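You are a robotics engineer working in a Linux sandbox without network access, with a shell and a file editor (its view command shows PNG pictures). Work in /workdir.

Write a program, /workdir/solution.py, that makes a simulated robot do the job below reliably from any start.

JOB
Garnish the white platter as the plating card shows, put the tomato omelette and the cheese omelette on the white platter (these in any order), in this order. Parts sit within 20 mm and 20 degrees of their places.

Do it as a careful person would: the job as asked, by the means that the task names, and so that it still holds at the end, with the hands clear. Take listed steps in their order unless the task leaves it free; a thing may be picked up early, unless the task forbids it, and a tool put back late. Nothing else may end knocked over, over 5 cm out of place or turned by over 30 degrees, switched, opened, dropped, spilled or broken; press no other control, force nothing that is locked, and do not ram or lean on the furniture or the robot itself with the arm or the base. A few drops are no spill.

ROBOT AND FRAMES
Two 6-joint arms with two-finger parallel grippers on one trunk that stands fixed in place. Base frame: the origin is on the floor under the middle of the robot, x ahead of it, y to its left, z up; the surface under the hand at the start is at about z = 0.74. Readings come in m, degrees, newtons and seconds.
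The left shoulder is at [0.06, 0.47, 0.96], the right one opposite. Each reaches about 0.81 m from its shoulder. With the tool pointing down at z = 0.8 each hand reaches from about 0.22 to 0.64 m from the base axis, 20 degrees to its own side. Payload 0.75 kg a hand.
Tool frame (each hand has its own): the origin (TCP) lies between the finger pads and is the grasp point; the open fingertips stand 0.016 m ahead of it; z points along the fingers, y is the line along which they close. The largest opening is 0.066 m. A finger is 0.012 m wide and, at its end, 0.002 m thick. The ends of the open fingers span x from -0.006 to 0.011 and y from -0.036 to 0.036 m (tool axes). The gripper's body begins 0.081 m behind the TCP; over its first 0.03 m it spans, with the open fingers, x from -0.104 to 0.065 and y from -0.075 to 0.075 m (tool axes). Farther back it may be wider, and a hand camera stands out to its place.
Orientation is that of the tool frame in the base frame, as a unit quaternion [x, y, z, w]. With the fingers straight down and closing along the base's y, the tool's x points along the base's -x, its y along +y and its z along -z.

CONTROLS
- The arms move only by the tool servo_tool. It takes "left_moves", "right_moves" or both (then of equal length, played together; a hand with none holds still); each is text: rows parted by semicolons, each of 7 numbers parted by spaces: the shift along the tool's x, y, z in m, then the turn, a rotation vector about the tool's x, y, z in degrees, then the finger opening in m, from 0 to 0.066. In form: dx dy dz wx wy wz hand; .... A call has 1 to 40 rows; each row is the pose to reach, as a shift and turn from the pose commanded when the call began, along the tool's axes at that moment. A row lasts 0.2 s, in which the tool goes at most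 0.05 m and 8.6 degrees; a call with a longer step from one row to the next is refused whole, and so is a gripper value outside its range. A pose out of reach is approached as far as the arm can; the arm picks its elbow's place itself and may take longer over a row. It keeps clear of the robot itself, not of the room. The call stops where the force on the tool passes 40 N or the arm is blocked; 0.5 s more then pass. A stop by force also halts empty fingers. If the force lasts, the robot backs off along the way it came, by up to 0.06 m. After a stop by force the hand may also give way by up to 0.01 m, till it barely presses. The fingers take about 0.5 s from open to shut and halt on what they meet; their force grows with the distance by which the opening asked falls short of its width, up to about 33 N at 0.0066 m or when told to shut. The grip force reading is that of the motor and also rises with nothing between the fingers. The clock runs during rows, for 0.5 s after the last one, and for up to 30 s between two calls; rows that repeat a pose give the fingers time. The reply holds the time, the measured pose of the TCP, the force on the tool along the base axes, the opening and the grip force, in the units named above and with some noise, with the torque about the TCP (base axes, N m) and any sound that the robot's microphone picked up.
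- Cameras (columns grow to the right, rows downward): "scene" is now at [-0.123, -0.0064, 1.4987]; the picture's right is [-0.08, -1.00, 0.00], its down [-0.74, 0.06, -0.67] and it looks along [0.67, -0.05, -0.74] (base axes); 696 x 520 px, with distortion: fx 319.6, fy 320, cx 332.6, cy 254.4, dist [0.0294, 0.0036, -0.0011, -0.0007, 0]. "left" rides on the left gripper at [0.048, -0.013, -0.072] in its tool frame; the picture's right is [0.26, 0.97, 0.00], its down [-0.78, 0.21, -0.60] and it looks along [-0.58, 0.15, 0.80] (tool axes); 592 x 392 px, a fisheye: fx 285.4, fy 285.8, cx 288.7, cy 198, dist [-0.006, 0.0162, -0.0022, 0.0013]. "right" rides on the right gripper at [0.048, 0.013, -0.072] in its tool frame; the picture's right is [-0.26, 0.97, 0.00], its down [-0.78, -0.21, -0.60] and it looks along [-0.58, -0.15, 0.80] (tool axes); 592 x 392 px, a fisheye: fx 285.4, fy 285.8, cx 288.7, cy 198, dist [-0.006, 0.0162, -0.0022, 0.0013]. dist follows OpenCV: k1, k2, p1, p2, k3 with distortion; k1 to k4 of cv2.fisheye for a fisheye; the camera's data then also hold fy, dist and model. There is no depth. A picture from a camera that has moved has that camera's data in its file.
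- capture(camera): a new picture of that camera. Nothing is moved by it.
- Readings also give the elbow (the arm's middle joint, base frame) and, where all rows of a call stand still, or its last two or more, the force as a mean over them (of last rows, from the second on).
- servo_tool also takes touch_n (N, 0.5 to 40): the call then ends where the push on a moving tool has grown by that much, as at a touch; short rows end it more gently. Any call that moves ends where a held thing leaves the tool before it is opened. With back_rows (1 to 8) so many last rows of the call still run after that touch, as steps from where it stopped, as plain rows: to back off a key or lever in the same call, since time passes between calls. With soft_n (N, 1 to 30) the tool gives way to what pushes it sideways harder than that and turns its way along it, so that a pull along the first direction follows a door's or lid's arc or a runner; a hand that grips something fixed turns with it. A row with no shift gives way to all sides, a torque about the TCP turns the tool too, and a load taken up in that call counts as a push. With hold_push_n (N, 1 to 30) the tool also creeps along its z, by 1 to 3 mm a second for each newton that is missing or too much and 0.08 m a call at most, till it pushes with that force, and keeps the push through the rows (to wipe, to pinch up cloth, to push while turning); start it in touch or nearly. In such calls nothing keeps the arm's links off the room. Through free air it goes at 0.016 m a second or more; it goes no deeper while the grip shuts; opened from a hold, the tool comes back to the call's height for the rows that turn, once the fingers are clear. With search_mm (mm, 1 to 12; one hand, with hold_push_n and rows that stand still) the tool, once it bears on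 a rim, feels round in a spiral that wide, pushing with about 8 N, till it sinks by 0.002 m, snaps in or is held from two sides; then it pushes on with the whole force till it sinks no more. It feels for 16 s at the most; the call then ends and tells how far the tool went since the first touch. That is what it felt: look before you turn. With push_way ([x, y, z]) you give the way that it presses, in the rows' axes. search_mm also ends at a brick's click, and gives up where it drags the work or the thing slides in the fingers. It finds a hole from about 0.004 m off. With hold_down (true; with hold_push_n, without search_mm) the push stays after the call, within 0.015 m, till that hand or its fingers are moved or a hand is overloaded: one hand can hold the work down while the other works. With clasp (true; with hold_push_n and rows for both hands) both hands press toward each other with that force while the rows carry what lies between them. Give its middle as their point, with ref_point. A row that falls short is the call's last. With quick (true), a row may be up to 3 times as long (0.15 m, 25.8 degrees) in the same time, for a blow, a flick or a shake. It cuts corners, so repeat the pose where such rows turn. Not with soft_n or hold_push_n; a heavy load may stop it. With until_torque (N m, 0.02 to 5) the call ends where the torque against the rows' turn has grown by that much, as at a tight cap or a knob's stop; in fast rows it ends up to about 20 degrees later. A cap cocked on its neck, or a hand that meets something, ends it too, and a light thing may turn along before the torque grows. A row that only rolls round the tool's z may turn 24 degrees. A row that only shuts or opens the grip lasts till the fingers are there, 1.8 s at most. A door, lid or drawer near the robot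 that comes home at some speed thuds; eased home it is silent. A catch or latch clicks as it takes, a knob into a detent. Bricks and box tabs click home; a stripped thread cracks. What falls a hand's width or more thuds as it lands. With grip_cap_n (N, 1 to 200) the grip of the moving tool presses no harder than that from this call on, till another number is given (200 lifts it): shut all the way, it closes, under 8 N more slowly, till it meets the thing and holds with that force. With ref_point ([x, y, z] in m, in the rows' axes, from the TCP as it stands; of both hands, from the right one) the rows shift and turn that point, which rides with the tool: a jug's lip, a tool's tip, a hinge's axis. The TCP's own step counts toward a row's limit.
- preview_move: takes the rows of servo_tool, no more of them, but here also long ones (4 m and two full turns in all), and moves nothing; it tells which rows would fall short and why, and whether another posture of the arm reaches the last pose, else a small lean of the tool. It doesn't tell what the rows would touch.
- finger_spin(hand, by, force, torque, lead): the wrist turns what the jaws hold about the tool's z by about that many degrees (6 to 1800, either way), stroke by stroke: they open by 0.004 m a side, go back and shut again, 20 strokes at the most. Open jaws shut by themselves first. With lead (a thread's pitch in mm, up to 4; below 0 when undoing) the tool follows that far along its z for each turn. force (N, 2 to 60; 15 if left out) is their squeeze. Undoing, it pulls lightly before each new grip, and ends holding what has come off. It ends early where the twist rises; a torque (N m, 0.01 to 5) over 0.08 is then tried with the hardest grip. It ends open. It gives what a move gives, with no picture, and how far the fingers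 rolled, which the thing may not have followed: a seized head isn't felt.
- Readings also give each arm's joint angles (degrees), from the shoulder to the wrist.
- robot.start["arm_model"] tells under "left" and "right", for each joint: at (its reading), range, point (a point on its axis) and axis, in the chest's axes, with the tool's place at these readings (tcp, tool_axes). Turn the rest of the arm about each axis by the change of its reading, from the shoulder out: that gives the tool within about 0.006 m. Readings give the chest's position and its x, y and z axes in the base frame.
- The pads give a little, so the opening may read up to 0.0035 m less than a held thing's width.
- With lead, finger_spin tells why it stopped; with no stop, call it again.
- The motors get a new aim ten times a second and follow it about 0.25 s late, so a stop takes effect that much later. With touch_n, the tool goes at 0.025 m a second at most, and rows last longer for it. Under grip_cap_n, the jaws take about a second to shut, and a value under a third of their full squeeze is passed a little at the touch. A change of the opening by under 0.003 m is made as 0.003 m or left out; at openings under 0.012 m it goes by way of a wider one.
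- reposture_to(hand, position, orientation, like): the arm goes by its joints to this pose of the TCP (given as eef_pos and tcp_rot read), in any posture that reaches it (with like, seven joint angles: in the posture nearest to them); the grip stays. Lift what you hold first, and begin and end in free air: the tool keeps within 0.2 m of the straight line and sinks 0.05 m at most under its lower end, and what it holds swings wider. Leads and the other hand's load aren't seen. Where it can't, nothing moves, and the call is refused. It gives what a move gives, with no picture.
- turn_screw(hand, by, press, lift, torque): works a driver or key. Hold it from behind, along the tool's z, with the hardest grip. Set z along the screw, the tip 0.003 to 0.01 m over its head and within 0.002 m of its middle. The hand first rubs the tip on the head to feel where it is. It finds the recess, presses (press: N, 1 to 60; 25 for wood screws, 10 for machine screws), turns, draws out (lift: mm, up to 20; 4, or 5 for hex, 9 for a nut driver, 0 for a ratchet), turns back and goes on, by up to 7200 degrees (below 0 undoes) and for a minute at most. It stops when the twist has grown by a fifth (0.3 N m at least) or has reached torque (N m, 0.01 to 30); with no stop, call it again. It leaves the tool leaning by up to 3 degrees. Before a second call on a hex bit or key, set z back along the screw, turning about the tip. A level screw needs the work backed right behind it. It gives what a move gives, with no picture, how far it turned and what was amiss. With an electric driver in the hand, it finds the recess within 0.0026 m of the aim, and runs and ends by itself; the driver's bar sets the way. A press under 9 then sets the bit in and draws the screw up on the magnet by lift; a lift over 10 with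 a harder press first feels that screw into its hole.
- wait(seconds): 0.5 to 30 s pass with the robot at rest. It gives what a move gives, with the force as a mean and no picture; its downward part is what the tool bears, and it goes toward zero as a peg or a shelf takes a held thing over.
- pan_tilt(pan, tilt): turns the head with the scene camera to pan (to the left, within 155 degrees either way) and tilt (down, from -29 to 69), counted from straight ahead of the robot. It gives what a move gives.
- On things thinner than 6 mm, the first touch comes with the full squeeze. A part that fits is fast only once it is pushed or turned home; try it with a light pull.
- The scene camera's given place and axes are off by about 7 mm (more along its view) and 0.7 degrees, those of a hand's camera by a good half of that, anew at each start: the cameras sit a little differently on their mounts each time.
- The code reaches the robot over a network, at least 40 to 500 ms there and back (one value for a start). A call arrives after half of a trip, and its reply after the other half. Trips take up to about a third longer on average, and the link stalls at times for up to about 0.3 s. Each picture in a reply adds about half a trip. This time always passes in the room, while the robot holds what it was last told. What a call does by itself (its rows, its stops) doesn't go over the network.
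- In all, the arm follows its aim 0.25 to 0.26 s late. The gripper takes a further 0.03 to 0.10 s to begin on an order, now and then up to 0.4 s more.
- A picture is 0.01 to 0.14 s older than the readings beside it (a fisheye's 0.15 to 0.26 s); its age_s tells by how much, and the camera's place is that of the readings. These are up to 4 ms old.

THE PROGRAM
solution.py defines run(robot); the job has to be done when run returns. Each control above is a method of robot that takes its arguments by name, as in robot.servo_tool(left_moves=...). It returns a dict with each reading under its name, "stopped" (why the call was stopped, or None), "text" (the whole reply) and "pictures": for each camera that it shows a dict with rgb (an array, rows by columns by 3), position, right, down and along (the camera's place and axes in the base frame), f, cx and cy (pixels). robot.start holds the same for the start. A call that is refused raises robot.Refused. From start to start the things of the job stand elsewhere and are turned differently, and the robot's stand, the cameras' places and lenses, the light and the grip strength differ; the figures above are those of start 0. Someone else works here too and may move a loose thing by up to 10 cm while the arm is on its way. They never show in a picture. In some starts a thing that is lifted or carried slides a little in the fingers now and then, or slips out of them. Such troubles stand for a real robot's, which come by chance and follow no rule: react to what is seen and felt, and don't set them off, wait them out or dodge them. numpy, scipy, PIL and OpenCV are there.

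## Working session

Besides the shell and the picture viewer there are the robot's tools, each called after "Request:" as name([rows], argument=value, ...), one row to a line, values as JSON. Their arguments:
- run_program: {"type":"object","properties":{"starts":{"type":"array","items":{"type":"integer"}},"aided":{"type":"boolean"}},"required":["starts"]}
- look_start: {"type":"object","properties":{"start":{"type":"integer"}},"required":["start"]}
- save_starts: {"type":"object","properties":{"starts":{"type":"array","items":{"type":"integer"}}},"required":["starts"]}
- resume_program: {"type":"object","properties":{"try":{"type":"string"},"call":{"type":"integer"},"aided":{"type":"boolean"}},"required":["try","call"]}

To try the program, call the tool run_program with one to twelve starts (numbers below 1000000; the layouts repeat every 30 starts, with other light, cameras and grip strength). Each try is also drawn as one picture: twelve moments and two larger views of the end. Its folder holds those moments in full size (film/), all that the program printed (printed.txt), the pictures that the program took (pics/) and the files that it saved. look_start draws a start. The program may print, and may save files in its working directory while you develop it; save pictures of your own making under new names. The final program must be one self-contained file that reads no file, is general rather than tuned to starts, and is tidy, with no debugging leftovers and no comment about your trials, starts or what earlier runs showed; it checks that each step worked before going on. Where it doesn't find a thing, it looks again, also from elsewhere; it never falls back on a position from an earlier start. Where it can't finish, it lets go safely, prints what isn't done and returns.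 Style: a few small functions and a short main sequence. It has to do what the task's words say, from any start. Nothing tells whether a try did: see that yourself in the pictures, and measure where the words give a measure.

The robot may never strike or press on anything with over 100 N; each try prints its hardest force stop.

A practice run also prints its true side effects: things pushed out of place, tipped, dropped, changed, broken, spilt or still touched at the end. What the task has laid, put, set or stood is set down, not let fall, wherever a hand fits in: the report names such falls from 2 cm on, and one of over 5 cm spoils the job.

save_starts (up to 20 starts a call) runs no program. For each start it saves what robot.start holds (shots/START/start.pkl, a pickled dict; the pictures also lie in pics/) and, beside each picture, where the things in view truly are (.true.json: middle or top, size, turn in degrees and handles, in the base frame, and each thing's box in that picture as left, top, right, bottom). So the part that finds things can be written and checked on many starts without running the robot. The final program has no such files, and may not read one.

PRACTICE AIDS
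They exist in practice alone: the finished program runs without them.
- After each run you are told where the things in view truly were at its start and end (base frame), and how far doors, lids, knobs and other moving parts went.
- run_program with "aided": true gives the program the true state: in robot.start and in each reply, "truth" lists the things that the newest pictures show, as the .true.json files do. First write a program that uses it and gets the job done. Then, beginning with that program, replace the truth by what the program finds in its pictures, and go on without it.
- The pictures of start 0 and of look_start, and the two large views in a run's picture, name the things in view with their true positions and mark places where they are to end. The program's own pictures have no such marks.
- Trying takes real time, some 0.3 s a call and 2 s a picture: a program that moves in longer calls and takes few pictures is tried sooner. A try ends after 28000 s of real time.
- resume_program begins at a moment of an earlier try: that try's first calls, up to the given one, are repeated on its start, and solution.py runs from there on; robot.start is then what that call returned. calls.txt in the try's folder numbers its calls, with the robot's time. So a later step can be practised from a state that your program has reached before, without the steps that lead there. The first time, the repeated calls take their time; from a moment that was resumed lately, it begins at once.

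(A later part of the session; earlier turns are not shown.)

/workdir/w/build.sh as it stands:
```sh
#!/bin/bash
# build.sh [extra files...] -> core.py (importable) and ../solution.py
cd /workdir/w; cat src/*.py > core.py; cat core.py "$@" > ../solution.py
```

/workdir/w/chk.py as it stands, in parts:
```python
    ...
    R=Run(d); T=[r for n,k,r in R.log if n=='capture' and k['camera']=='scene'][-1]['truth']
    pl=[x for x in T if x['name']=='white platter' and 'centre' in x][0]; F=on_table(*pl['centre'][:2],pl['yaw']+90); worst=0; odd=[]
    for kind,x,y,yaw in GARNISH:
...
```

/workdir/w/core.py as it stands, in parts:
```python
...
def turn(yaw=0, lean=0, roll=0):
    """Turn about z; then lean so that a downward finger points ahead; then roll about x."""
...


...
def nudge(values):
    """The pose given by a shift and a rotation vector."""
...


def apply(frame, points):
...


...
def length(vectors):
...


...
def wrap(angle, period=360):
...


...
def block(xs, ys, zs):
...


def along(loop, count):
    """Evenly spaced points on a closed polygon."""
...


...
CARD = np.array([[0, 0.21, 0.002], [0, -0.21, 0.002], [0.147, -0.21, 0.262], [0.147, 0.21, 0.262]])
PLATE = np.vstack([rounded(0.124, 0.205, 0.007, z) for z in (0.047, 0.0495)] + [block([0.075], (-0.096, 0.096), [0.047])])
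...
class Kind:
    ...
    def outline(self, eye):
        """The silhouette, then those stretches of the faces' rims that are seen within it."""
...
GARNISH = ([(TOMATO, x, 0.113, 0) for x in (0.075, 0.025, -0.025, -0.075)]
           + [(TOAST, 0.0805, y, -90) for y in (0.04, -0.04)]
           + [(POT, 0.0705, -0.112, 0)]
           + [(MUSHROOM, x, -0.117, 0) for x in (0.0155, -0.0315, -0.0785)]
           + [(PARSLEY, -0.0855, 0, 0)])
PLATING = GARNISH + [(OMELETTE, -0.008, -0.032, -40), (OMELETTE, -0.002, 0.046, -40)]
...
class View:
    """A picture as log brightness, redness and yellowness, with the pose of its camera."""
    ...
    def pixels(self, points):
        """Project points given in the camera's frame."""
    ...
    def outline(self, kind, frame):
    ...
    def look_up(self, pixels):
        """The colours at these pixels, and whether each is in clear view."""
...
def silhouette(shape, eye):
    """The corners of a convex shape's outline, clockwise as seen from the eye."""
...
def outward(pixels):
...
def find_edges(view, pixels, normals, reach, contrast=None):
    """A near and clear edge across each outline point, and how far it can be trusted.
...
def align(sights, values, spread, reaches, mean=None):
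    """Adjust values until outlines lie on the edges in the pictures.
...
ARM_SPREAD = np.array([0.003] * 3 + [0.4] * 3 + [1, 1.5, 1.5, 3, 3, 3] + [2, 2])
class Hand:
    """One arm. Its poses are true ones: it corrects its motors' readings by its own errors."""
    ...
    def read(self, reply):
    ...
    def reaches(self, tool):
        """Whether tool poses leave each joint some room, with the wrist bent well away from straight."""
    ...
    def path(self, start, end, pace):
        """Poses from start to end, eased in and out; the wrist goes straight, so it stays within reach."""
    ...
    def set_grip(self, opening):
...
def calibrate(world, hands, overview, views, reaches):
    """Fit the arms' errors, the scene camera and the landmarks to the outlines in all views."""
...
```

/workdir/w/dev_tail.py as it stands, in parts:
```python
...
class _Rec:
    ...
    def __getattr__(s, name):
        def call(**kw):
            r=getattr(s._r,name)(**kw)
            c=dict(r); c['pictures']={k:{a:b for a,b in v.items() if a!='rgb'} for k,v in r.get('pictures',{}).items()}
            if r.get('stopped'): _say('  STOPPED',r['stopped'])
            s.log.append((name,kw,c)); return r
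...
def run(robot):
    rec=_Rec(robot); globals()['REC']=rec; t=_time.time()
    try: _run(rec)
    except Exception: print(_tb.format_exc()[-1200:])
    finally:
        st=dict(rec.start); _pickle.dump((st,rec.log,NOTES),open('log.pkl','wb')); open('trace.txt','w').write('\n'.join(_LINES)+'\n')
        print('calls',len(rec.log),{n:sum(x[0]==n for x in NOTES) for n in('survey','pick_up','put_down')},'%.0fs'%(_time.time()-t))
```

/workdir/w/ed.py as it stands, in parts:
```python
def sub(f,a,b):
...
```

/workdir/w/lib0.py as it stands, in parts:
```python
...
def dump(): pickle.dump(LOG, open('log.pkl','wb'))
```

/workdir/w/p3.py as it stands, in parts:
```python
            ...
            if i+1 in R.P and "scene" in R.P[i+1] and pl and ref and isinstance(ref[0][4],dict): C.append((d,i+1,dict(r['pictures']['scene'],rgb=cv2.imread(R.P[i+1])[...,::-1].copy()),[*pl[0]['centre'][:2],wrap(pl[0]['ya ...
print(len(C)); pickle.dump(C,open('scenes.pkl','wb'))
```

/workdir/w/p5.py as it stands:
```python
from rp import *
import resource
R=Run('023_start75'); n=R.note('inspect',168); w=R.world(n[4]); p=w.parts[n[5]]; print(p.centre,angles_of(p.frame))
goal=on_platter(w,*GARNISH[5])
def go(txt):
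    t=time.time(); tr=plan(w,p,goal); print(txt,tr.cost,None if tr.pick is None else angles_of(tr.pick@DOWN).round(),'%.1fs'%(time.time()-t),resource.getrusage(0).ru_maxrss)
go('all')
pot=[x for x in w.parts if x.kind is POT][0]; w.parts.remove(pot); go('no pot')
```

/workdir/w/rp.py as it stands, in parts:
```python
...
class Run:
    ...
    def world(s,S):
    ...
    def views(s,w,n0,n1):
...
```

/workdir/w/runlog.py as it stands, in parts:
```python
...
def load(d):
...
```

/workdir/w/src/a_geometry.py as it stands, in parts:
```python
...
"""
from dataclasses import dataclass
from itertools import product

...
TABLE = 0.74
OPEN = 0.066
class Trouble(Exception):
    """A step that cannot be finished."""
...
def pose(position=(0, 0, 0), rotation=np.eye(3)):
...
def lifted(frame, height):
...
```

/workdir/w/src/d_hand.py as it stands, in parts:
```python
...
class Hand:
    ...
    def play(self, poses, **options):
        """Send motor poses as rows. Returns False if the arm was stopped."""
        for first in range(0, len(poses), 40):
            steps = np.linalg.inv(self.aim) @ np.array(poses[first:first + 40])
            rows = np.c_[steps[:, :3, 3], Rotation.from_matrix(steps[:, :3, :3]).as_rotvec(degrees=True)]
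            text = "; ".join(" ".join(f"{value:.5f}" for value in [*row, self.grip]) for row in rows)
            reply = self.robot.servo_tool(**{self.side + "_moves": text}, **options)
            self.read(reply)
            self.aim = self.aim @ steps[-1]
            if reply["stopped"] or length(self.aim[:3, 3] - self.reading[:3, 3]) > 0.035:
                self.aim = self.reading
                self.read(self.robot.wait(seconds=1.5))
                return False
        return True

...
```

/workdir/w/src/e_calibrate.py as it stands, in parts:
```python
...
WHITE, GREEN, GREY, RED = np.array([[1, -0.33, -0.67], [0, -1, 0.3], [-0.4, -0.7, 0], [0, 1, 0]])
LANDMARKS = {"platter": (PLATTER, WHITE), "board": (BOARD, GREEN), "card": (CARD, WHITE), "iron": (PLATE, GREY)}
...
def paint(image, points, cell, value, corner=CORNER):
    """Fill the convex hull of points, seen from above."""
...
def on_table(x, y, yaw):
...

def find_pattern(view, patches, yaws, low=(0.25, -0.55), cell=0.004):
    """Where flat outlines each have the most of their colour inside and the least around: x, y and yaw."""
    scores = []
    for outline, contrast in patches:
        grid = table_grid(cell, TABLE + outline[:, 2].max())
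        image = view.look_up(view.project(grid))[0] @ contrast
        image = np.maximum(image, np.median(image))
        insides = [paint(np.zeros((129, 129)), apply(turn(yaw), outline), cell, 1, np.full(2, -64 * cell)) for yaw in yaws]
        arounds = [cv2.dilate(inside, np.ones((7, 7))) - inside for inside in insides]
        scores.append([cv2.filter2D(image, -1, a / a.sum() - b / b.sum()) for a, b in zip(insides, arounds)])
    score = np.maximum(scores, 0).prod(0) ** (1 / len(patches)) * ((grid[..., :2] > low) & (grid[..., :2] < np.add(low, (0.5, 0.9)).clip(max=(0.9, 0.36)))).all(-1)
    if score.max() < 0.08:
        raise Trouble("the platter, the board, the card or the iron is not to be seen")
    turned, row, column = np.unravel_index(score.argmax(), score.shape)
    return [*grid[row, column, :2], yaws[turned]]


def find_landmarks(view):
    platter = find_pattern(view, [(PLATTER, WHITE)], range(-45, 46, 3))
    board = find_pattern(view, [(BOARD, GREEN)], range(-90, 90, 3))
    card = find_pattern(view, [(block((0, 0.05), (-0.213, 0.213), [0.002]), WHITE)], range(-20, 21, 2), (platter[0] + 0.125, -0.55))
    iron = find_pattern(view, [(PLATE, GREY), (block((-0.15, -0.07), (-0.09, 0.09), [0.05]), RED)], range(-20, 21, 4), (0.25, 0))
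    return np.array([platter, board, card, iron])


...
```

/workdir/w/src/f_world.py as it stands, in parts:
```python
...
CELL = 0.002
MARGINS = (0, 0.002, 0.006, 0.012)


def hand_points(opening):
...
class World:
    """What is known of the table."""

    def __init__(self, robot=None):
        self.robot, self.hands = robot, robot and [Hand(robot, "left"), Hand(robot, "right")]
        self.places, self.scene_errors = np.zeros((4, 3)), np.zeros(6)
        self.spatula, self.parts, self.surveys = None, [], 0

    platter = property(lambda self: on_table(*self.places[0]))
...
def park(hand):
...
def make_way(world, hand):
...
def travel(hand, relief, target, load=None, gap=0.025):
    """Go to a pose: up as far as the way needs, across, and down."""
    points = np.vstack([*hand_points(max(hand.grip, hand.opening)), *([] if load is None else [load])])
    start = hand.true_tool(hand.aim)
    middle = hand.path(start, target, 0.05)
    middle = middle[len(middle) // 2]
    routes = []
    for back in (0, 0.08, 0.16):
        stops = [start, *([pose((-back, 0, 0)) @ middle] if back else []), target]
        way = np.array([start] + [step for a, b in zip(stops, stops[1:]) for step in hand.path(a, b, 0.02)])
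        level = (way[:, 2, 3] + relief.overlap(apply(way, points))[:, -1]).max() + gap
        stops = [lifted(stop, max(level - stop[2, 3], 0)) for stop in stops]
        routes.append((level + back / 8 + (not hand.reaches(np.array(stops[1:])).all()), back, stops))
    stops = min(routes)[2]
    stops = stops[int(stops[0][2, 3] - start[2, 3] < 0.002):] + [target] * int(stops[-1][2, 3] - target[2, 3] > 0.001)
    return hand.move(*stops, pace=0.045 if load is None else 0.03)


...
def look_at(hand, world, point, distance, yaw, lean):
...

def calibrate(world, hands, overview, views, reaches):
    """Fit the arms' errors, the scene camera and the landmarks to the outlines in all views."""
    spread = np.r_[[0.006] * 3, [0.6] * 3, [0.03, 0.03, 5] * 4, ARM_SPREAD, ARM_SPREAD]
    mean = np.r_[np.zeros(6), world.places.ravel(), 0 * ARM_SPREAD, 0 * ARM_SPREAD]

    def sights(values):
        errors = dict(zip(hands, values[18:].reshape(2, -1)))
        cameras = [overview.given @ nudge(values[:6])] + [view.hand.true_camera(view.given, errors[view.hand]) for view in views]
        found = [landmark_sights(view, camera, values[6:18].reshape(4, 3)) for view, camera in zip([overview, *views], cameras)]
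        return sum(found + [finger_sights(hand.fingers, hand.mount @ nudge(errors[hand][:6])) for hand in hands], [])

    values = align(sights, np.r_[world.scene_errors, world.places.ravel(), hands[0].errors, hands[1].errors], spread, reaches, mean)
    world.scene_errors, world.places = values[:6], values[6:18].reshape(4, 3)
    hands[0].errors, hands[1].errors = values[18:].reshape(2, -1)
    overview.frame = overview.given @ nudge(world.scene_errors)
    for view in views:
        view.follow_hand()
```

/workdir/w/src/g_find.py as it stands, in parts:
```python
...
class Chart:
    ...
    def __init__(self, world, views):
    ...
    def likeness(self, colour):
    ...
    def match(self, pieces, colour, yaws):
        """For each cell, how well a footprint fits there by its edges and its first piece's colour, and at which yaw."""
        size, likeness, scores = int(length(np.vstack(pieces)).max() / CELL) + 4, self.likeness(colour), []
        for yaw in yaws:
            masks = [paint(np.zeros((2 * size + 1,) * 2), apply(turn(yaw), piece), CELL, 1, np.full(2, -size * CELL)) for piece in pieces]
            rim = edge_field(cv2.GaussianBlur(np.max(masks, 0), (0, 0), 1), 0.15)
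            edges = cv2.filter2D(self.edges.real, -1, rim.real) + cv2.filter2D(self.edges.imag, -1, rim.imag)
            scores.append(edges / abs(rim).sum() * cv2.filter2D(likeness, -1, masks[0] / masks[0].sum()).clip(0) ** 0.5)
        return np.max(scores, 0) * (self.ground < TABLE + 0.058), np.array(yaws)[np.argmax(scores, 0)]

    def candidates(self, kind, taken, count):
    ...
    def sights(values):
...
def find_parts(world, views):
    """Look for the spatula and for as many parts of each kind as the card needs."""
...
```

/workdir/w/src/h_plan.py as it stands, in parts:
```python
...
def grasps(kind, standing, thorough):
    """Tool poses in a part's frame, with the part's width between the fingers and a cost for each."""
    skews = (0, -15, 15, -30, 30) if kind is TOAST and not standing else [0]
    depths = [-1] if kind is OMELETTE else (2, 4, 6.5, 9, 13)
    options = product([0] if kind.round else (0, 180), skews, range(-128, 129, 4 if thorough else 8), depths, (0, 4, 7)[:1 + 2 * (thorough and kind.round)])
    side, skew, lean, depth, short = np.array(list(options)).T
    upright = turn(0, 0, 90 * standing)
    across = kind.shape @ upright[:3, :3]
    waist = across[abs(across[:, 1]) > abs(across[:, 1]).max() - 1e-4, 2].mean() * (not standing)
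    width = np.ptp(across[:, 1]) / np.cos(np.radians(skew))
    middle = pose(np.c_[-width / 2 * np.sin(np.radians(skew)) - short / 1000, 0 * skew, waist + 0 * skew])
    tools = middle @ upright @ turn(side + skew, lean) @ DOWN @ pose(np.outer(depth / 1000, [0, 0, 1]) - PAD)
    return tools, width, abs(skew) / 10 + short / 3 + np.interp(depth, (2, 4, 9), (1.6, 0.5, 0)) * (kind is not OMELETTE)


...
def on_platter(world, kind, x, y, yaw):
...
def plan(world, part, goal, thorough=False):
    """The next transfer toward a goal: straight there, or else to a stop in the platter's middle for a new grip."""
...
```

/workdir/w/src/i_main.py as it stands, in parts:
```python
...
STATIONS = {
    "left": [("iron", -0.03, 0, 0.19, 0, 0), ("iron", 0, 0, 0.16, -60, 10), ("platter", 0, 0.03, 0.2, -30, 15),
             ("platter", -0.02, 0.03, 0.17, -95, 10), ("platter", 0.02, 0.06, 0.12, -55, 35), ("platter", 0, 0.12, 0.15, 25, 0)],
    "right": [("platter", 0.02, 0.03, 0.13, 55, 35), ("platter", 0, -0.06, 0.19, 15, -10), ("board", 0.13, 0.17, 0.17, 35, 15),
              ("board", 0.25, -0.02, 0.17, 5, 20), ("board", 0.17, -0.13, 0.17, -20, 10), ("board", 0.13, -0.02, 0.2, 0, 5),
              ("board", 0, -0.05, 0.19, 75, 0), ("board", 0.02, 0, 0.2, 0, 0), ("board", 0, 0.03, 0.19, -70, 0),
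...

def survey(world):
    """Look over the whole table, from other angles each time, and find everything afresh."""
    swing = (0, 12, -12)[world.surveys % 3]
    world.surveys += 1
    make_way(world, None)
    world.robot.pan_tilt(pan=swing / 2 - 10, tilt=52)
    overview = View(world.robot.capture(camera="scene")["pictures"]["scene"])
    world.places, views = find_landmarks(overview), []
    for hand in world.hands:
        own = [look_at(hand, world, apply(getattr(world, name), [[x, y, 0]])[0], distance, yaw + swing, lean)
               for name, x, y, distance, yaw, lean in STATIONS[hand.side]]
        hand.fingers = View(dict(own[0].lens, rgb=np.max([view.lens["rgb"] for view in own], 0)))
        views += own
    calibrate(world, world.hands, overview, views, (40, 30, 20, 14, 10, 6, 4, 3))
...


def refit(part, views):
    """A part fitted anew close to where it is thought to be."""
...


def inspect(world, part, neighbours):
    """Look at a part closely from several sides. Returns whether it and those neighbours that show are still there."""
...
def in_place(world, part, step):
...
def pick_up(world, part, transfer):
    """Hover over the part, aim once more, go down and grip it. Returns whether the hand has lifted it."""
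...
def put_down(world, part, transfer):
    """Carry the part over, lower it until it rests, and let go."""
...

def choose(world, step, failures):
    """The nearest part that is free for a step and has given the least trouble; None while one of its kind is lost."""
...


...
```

```bash
cd /workdir/w; cat > p7.py <<'E'
from rp import *
import pickle,inspect as I
src=I.getsource(core.find_pattern) if False else open('src/e_calibrate.py').read()
C=pickle.load(open('scenes.pkl','rb'))
def job(a):
    outer,inner=a
    s=src.replace("cv2.dilate(inside, np.ones((7, 7))) - inside","cv2.dilate(inside, np.ones((%d, %d))) - cv2.dilate(inside, np.ones((%d, %d)))"%(outer,outer,inner,inner))
    g=dict(vars(core)); exec(s,g); E=[]
    for d,i,pic,pl,ref in C:
        P=g['find_landmarks'](View(pic)); r=ref.copy(); r[0]=pl; e=P-r; e[:,2]=wrap(e[:,2],180); E.append(np.c_[length(e[:,:2])*1000,abs(e[:,2])])
    E=np.array(E); return a,np.percentile(E,[50,90,100],axis=0).round().astype(int).reshape(3,-1),[C[k][:2] for k in E[...,0].argmax(0)]
with Pool(2) as p:
    for a,e,w in p.map(job,[(7,1),(11,5),(13,5),(15,7)]): print(a,w);print(e)
E
timeout 550 python p7.py
```

```text
(7, 1) [('023_start83', 355), ('018_start71', 4), ('014_start60', 467), ('018_start72', 4)]
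[[  9   1  11   0  14   1  11   0]
 [ 23   2  23   2  41   2  24   1]
 [ 64  18  41   4 146   3  40   8]]
(11, 5) [('023_start75', 171), ('023_start75', 4), ('014_start60', 467), ('018_start71', 492)]
[[ 10   1  11   0  13   1  13   3]
 [ 22   2  26   1  44   2  26   4]
 [ 40   4  38   4 139   3  38  20]]
(13, 5) [('023_start75', 171), ('023_start75', 4), ('014_start60', 467), ('018_start72', 4)]
[[ 10   1  12   0  13   1  14   3]
 [ 23   2  26   1  44   2  27   4]
 [ 40   4  38   4 167   3  40  20]]
(15, 7) [('023_start75', 171), ('014_start64', 381), ('014_start60', 467), ('018_start72', 338)]
[[ 10   1  11   0  16   1  13   2]
 [ 23   4  30   1  47   3  28   4]
 [ 40   4  40   3 167   4  40  20]]
```

```bash
cd /workdir/w; ls ../shots | wc -l; cat > p7.py <<'E'
from rp import *
import pickle
src=open('src/e_calibrate.py').read()
C=pickle.load(open('scenes.pkl','rb'))
def job(a):
    sc,ring_,card=a
    s=src.replace("arounds = [cv2.dilate(inside, np.ones((7, 7))) - inside for inside in insides]",
      "larger = [paint(np.zeros((129, 129)), apply(turn(yaw), (outline-outline.mean(0))*%f+outline.mean(0)), cell, 1, np.full(2, -64 * cell)) for yaw in yaws]; arounds = [cv2.dilate(x, np.ones((%d, %d))) - x for x in larger]"%(sc,ring_,ring_))
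    if card: s=s.replace("block((0, 0.05), (-0.213, 0.213), [0.002])","np.array([[0,.213,.002],[0,-.213,.002],[.3,-%f,.002],[.3,%f,.002]])"%(card,card))
    g=dict(vars(core)); exec(s,g); E=[]
    for d,i,pic,pl,ref in C:
        P=g['find_landmarks'](View(pic)); r=ref.copy(); r[0]=pl; e=P-r; e[:,2]=wrap(e[:,2],180); e[:,:2]-=np.median(e[[0,1,3],:2],0); E.append(np.c_[length(e[:,:2])*1000,abs(e[:,2])])
    E=np.array(E); return a,np.percentile(E,[50,90,100],axis=0).round().astype(int).reshape(3,-1),[C[k][:2] for k in E[...,0].argmax(0)]
with Pool(2) as p:
    for a,e,w in p.map(job,[(1.0,7,0),(1.04,7,.27),(1.05,9,.3),(1.03,9,.25)]): print(a,w);print(e)
E
timeout 550 python p7.py
```

```text
41
(1.0, 7, 0) [('023_start83', 355), ('023_start75', 264), ('014_start60', 467), ('018_start71', 380)]
[[  3   1   5   0   9   1   4   0]
 [  6   2  12   2  23   2  11   1]
 [ 56  18  32   4 138   3  30   8]]
(1.04, 7, 0.27) [('020_start89', 79), ('018_start71', 380), ('023_start81', 4), ('019_start179', 4)]
[[ 2  1  5  0 17  2  7  1]
 [ 7  2 13  2 42  4 12  3]
 [ 9  4 20  4 49  7 18 12]]
(1.05, 9, 0.3) [('023_start78', 4), ('018_start71', 380), ('014_start60', 467), ('014_start60', 467)]
[[ 2  1  6  0 16  1  6  1]
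 [ 5  2 13  1 27  2 12  1]
 [ 9  4 20  2 33  4 18  8]]
(1.03, 9, 0.25) [('020_start89', 79), ('018_start71', 380), ('013_start63', 521), ('013_start65', 4)]
[[  3   1   5   0  39   3   5   0]
 [  6   2  13   2 109   5  10   1]
 [  9   2  20   4 117   8  16  12]]
```

```bash
cd /workdir/w; cat ed.py; cat > e1.py <<'E'
from ed import sub
sub('e_calibrate.py','''        insides = [paint(np.zeros((129, 129)), apply(turn(yaw), outline), cell, 1, np.full(2, -64 * cell)) for yaw in yaws]
        arounds = [cv2.dilate(inside, np.ones((7, 7))) - inside for inside in insides]
        scores.append([cv2.filter2D(image, -1, a / a.sum() - b / b.sum()) for a, b in zip(insides, arounds)])
    score = np.maximum(scores, 0).prod(0) ** (1 / len(patches)) * ((grid[..., :2] > low) & (grid[..., :2] < np.add(low, (0.5, 0.9)).clip(max=(0.9, 0.36)))).all(-1)
''','''        scores.append([cv2.filter2D(image.astype(np.float32), -1, stencil(apply(turn(yaw), outline), cell)) for yaw in yaws])
    allowed = (grid[..., :2] > low) & (grid[..., :2] < np.minimum(np.add(low, (0.5, 0.9)), (0.9, 0.36)))
    score = np.maximum(scores, 0).prod(0) ** (1 / len(patches)) * allowed.all(-1)
''')
sub('e_calibrate.py','''def find_pattern(''','''def stencil(outline, cell):
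    """Weights that average the inside of an outline and take off the average of a band a little way outside it."""
    inside, larger = (paint(np.zeros((129, 129)), shape, cell, 1, np.full(2, -64 * cell))
                      for shape in (outline, outline + 0.05 * (outline - outline.mean(0))))
    band = cv2.dilate(larger, np.ones((9, 9))) - larger
    return inside / inside.sum() - band / band.sum()


def find_pattern(''')
sub('e_calibrate.py','''    card = find_pattern(view, [(block((0, 0.05), (-0.213, 0.213), [0.002]), WHITE)], range(-20, 21, 2), (platter[0] + 0.125, -0.55))
    iron = find_pattern(view, [(PLATE, GREY), (block((-0.15, -0.07), (-0.09, 0.09), [0.05]), RED)], range(-20, 21, 4), (0.25, 0))
''','''    card_shadow = np.vstack([CARD[:2], block([0.3], (-0.305, 0.305), [0.002])])  # what the leaning card hides of the table
    card = find_pattern(view, [(card_shadow, WHITE)], range(-20, 21, 2), (platter[0] + 0.125, -0.55))
    handle = block((-0.15, -0.07), (-0.09, 0.09), [0.05])
    iron = find_pattern(view, [(PLATE, GREY), (handle, RED)], range(-20, 21, 4), (0.25, 0))
''')
E
python e1.py; ./build.sh dev_tail.py; cat > p8.py <<'E'
from rp import *
import glob,os,pickle
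cv2.setNumThreads(1)
def rimshare(view,place,shape,contrast):
    fr=np.linalg.inv(view.frame)@on_table(*place); px=view.pixels(apply(fr,along(silhouette(shape,np.linalg.inv(fr)[:3,3]),120)))
    e,t=find_edges(view,px,outward(px),4,contrast); ok=view.look_up(px)[1]
    return (t*(length(e-px)<1.5))[ok].mean()
def job(d):
    out=[]
    try: R=Run(d)
    except Exception: return out
    for n in R.notes:
        if n[0]!='survey' or not isinstance(n[3],dict): continue
        try:
            w=R.world(n[3]); vs=R.views(w,n[1],n[2]); ov=vs.pop(0); assert ov.hand is None and len(vs)==17
        except Exception: continue
        T=R.log[ov.call-1][2].get('truth'); ov.frame=ov.given; w.places=find_landmarks(ov)
        for h in w.hands:
            own=[v for v in vs if v.hand is h]; h.fingers=View(dict(own[0].lens,rgb=np.max([v.lens['rgb'] for v in own],0)))
        calibrate(w,w.hands,ov,vs,(40,30,20,14,10,6,4,3))
        pl=[x for x in T or [] if x['name']=='white platter' and 'centre' in x]
        e=(w.places[0]-[*pl[0]['centre'][:2],wrap(pl[0]['yaw']+90,180)]) if pl else np.zeros(3)
        sh=[rimshare(ov,p,*l) for p,l in zip(w.places,LANDMARKS.values())]
        ov.frame=ov.given@nudge(n[4]['scene']); old=[rimshare(ov,p,*l) for p,l in zip(n[4]['places'],LANDMARKS.values())]
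        out.append((d,n[2],e,w.places-n[4]['places'],sh,old))
    return out
ds=[os.path.basename(os.path.dirname(x)) for x in sorted(glob.glob('/workdir/runs/0*/log.pkl'))]; ds=[d for d in ds if int(d[:3]) in (13,14,18,23)]
with Pool(2) as p: res=sum(p.map(job,ds,1),[])
pickle.dump(res,open('cal.pkl','wb')); print(len(res))
E
timeout 575 python p8.py
```

```text
def sub(f,a,b):
    s=open('/workdir/w/src/'+f).read(); assert s.count(a)==1,(f,s.count(a),a); open('/workdir/w/src/'+f,'w').write(s.replace(a,b))
119
```

```bash
cd /workdir/w; cat > p9.py <<'E'
import pickle,numpy as np
np.set_printoptions(suppress=True,linewidth=170)
r=pickle.load(open('cal.pkl','rb')); L=lambda a:np.linalg.norm(a,axis=-1)
E=np.array([x[2] for x in r]); D=np.array([x[3] for x in r]); S=np.array([x[4] for x in r]); O=np.array([x[5] for x in r])
print('platter vs truth',np.percentile(L(E[:,:2])*1000,[50,90,100]).round(1),np.percentile(abs(E[:,2]),[50,90,100]).round(1))
print('vs old',np.percentile(L(D[...,:2])*1000,[50,90,97,100],axis=0).round(1))
print('share new',np.percentile(S,[0,2,10,50],axis=0).round(2),sep='\n')
for x in r:
    if L(x[3][:,:2]).max()>.004 or min(x[4])<.35: print(x[0],x[1],(L(x[3][:,:2])*1000).round(),x[3][:,2].round(1),np.round(x[4],2),np.round(x[5],2))
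E
python p9.py
```

```text
platter vs truth [ 4.6  6.6 10. ] [0.3 0.7 1.7]
vs old [[  0.    0.    0.    0. ]
 [  0.1   0.1   0.1   0.1]
 [  0.1   0.2   0.2   0.2]
 [ 71.5   0.4 112.2   1. ]]
share new
[[0.85 0.74 0.8  0.38]
 [0.96 0.77 0.84 0.77]
 [0.98 0.82 0.93 0.78]
 [1.   0.98 0.96 0.8 ]]
014_start60 502 [  0.   0. 112.   1.] [ 0.   0.  -0.1  0.1] [0.85 0.79 0.82 0.38] [0.85 1.   0.43 0.4 ]
023_start75 206 [72.  0.  1.  1.] [-0.1  0.  -0.1 -0. ] [1.   0.95 0.93 0.79] [0.51 0.95 0.91 0.79]
023_start83 390 [52.  0.  1.  1.] [ 0.1 -0.  -0.1  0.1] [1.   1.   0.95 0.96] [0.62 1.   0.94 0.82]
```

```bash
cd /workdir/w; cat > e2.py <<'E'
from ed import sub
sub('g_find.py','''        size, likeness, scores = int(length(np.vstack(pieces)).max() / CELL) + 4, self.likeness(colour), []
''','''        size, likeness = int(length(np.vstack(pieces)).max() / CELL) + 4, self.likeness(colour)
        best, best_yaw = np.zeros((2, *likeness.shape))
''')
sub('g_find.py','''            scores.append(edges / abs(rim).sum() * cv2.filter2D(likeness, -1, masks[0] / masks[0].sum()).clip(0) ** 0.5)
        return np.max(scores, 0) * (self.ground < TABLE + 0.058), np.array(yaws)[np.argmax(scores, 0)]
''','''            score = edges / abs(rim).sum() * cv2.filter2D(likeness, -1, masks[0] / masks[0].sum()).clip(0) ** 0.5
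            best, best_yaw = np.maximum(best, score), np.where(score > best, yaw, best_yaw)
        return best * (self.ground < TABLE + 0.058), best_yaw
''')
sub('a_geometry.py','''from dataclasses import dataclass
''','''from collections import Counter
from dataclasses import dataclass
''')
sub('f_world.py','''    def __init__(self, robot=None):
        self.robot, self.hands = robot, robot and [Hand(robot, "left"), Hand(robot, "right")]
        self.places, self.scene_errors = np.zeros((4, 3)), np.zeros(6)
        self.spatula, self.parts, self.surveys = None, [], 0
''','''    def __init__(self, robot):
        self.robot, self.hands = robot, [Hand(robot, "left"), Hand(robot, "right")]
        self.places, self.scene_errors = np.zeros((4, 3)), np.zeros(6)
        self.spatula, self.parts, self.failed_spots = None, [], []
        self.surveys, self.touched = 0, False
''')
sub('f_world.py','''    for back in (0, 0.08, 0.16):
        stops = [start, *([pose((-back, 0, 0)) @ middle] if back else []), target]
''','''    for index, detour in enumerate([None, (-0.08, 0, 0), (-0.16, 0, 0), (0, -0.06 * np.sign(middle[1, 3]), 0)]):
        stops = [start, pose(detour) @ middle, target] if detour else [start, target]
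''')
sub('f_world.py','''        stops = [lifted(stop, max(level - stop[2, 3], 0)) for stop in stops]
        routes.append((level + back / 8 + (not hand.reaches(np.array(stops[1:])).all()), back, stops))
''','''        stops = [lifted(stop, max(min(level, CEILING) - stop[2, 3], 0)) for stop in stops]
        routes.append((level + index / 100 + (not hand.reaches(np.array(stops[1:])).all()), index, stops))
''')
sub('f_world.py','''MARGINS = (0, 0.002, 0.006, 0.012)
''','''MARGINS = (0, 0.002, 0.006, 0.012)
CEILING = 1.08  # fingertips at this height pass over everything on the table
''')
sub('f_world.py','''def calibrate(world, hands, overview, views, reaches):
    """Fit the arms' errors, the scene camera and the landmarks to the outlines in all views."""
    spread = np.r_[[0.006] * 3, [0.6] * 3, [0.03, 0.03, 5] * 4, ARM_SPREAD, ARM_SPREAD]
''','''def share_on_edges(view, frame, outline, contrast):
    pixels = view.pixels(apply(frame, outline(np.linalg.inv(frame)[:3, 3])[0]))
    edges, trust = find_edges(view, pixels, outward(pixels), 4, contrast)
    return np.mean(trust * (length(edges - pixels) < 1.5))


def calibrate(world, overview, views):
    """Fit the arms' errors, the scene camera and the landmarks to the outlines in all views."""
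    hands = world.hands
    spread = np.r_[[0.006] * 3, [0.6] * 3, [0.03, 0.03, 5] * 4, ARM_SPREAD, ARM_SPREAD]
''')
sub('f_world.py','''    values = align(sights, np.r_[world.scene_errors, world.places.ravel(), hands[0].errors, hands[1].errors], spread, reaches, mean)
''','''    values = np.r_[world.scene_errors, world.places.ravel(), hands[0].errors, hands[1].errors]
    values = align(sights, values, spread, (40, 30, 20, 14, 10, 6, 4, 3), mean)
    if share_on_edges(*sights(values)[0]) < 0.72:
        raise Trouble("the platter's rim does not fit the pictures")
''')
sub('h_plan.py','''    skews = (0, -15, 15, -30, 30) if''','''    skews = (0, -15, 15, -30, 30, -47, 47) if''')
sub('h_plan.py','''    width = np.ptp(across[:, 1]) / np.cos(np.radians(skew))
    middle = pose(np.c_[-width / 2 * np.sin(np.radians(skew)) - short / 1000, 0 * skew, waist + 0 * skew])
''','''    width = np.ptp(across[:, 1]) * np.interp(abs(skew), (0, 15, 30, 47), (1, 1.035, 1.155, 1.35))
    middle = pose(np.c_[-np.clip(skew / 2700, -0.015, 0.015) - short / 1000, 0 * skew, waist + 0 * skew])
''')
s=open('src/i_main.py').read()
a=s.index('def survey(world):'); b=s.index('def refit(')
s=s[:a]+'''def look_round(world, swing):
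    """Take pictures of the whole table, turned by swing, and fit the cameras and the landmarks to them."""
    make_way(world, None)
    world.robot.pan_tilt(pan=swing / 2 - 10, tilt=52)
    overview = View(world.robot.capture(camera="scene")["pictures"]["scene"])
    world.places, views = find_landmarks(overview), []
    for hand in world.hands:
        own = [look_at(hand, world, apply(getattr(world, name), [[x, y, 0]])[0], distance, yaw + swing, lean)
               for name, x, y, distance, yaw, lean in STATIONS[hand.side]]
        hand.fingers = View(dict(own[0].lens, rgb=np.max([view.lens["rgb"] for view in own], 0)))
        views += own
    calibrate(world, overview, views)
    return [overview] + views


def survey(world):
    """Find everything afresh, from other angles each time."""
    for tries_left in (2, 1, 0):
        world.surveys, world.touched = world.surveys + 1, False
        try:
            return find_parts(world, look_round(world, swing=(-12, 0, 12)[world.surveys % 3]))
        except Trouble:
            if not tries_left:
                raise


'''+s[b:]
a=s.index('def choose(')
s=s[:a]+'''def choose(world, step):
    """The nearest part that is free for a step and has given the least trouble; None while one of its kind is lost."""
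    parts = [part for part in world.parts if part.kind is step[0]]
    if len(parts) < sum(other[0] is step[0] for other in PLATING):
        return None
    goal = on_platter(world, *step)[:3, 3]
    spare = [part for part in parts if not any(in_place(world, part, other) for other in PLATING if other is not step)]
    return min(spare, key=lambda part: length(part.centre - goal) + sum(length(part.centre - spot) < 0.02 for spot in world.failed_spots))


def serve(world, step, check_neighbours):
    """Bring a part to its place on the platter and see that it lies there. Returns False after any surprise."""
    for _ in range(5):
        part = choose(world, step)
        if part is None:
            break
        neighbours = [other for other in world.parts if check_neighbours and length(other.centre - part.centre) < 0.15]
        if not inspect(world, part, neighbours):
            break
        if in_place(world, part, step):
            return True
        transfer, world.touched = plan(world, part, on_platter(world, *step)), True
        if not (np.isfinite(transfer.cost) and pick_up(world, part, transfer)):
            world.failed_spots.append(part.centre)
            break
        put_down(world, part, transfer)
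    return False


def undone(world, steps):
    return [step for step in steps if not any(in_place(world, part, step) for part in world.parts)]


def work_through(world, steps):
    """Do the steps in order until a survey shows them all done. One that keeps failing waits for the later ones."""
    setbacks = Counter()
    while undone(world, steps) or world.touched:
        step = min(undone(world, steps), key=lambda step: setbacks[step] // 4, default=None)
        if not (step and serve(world, step, check_neighbours=not setbacks[step])):
            setbacks[step] += 1
            if setbacks[step] > 7 or world.surveys > 25:
                raise Trouble("too many attempts have failed")
            survey(world)


def run(robot):
    world = World(robot)
    try:
        survey(world)
        work_through(world, GARNISH)
        work_through(world, PLATING)
    except (Trouble, robot.Refused) as trouble:
        print("Stopped:", trouble)
    for hand in world.hands:
        if hand.grip == 0:
            hand.set_grip(OPEN)
        park(hand)
    missing = [step[0].name for step in undone(world, PLATING)]
    print("Not in place: " + ", ".join(missing) if missing else "The platter is ready.")
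'''
open('src/i_main.py','w').write(s)
E
python e2.py; ./build.sh dev_tail.py; sed -i 's/calibrate(w,w.hands,ov,vs,(40,30,20,14,10,6,4,3))/calibrate(w,ov,vs)/' p4.py p8.py; timeout 300 python p4.py; python p5.py
```

```text
[[ 0.398 -0.04   0.   ]
 [ 0.446 -0.368  0.   ]
 [ 0.646 -0.088  0.   ]
 [ 0.454  0.256  0.   ]] 17
[[ 0.40757066 -0.04586025  1.50403417]
 [ 0.45970759 -0.37437855 -0.15005301]
 [ 0.65036067 -0.09907037 -0.27981113]
 [ 0.46115835  0.24550108  0.21464211]] 3.589726448059082 223656
[('relish pot', array([ 0.656, -0.419,  0.754])), ('parsley tuft', array([ 0.66 , -0.361,  0.75 ])), ('tomato slice', array([ 0.468, -0.408,  0.76 ])), ('tomato slice', array([ 0.438, -0.539,  0.747])), ('tomato slice', array([ 0.345, -0.43 ,  0.759])), ('tomato slice', array([ 0.411, -0.307,  0.759])), ('omelette', array([0.464, 0.194, 0.787])), ('omelette', array([0.459, 0.296, 0.788])), ('toast triangle', array([ 0.482, -0.303,  0.76 ])), ('toast triangle', array([ 0.554, -0.376,  0.76 ])), ('mushroom', array([ 0.551, -0.513,  0.744])), ('mushroom', array([ 0.276, -0.345,  0.75 ])), ('mushroom', array([ 0.335, -0.508,  0.748]))] 15.192182064056396 264900
[ 0.68794723 -0.35955276  0.74639792] [1.04308386e+02 3.23372307e-05 3.81705550e-05]
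all 13.050627249704998 [57. 32.  0.] 3.4s 222220
no pot 10.721117714883047 [57. 32.  0.] 3.3s 222960
```

```bash
cd /workdir/w; cat > e3.py <<'E'
from ed import sub
sub('d_hand.py','''            reply = self.robot.servo_tool(**{self.side + "_moves": text}, **options)
''','''            try:
                reply = self.robot.servo_tool(**{self.side + "_moves": text}, **options)
            except self.robot.Refused:
                return False
''')
sub('d_hand.py','Returns False if the arm was stopped."""','Returns False if they were refused or the arm was stopped."""')
sub('i_main.py','''    except (Trouble, robot.Refused) as trouble:
        print("Stopped:", trouble)
    for hand in world.hands:
        if hand.grip == 0:
            hand.set_grip(OPEN)
        park(hand)
''','''    except Trouble as trouble:
        print("Stopped:", trouble)
    make_way(world, None)
''')
E
python e3.py; sed -i 's/            r=getattr(s._r,name)(\*\*kw)/            try: r=getattr(s._r,name)(**kw)\n            except s.Refused as e: _say("  STOPPED refused",e); raise/' dev_tail.py; sed -i "s/,'%.0fs'%(_time.time()-t))/,'%.0fs'%(_time.time()-t),__import__('resource').getrusage(0).ru_maxrss\/\/1000,'MB')/" dev_tail.py; sed -i "s/pl\['yaw'\]+90); worst/wrap(pl['yaw']+90,180)); worst/" chk.py; ./build.sh dev_tail.py; python -c "import ast;ast.parse(open('../solution.py').read())"; tail -3 dev_tail.py
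```

```text
    finally:
        st=dict(rec.start); _pickle.dump((st,rec.log,NOTES),open('log.pkl','wb')); open('trace.txt','w').write('\n'.join(_LINES)+'\n')
        print('calls',len(rec.log),{n:sum(x[0]==n for x in NOTES) for n in('survey','pick_up','put_down')},'%.0fs'%(_time.time()-t),__import__('resource').getrusage(0).ru_maxrss//1000,'MB')
```

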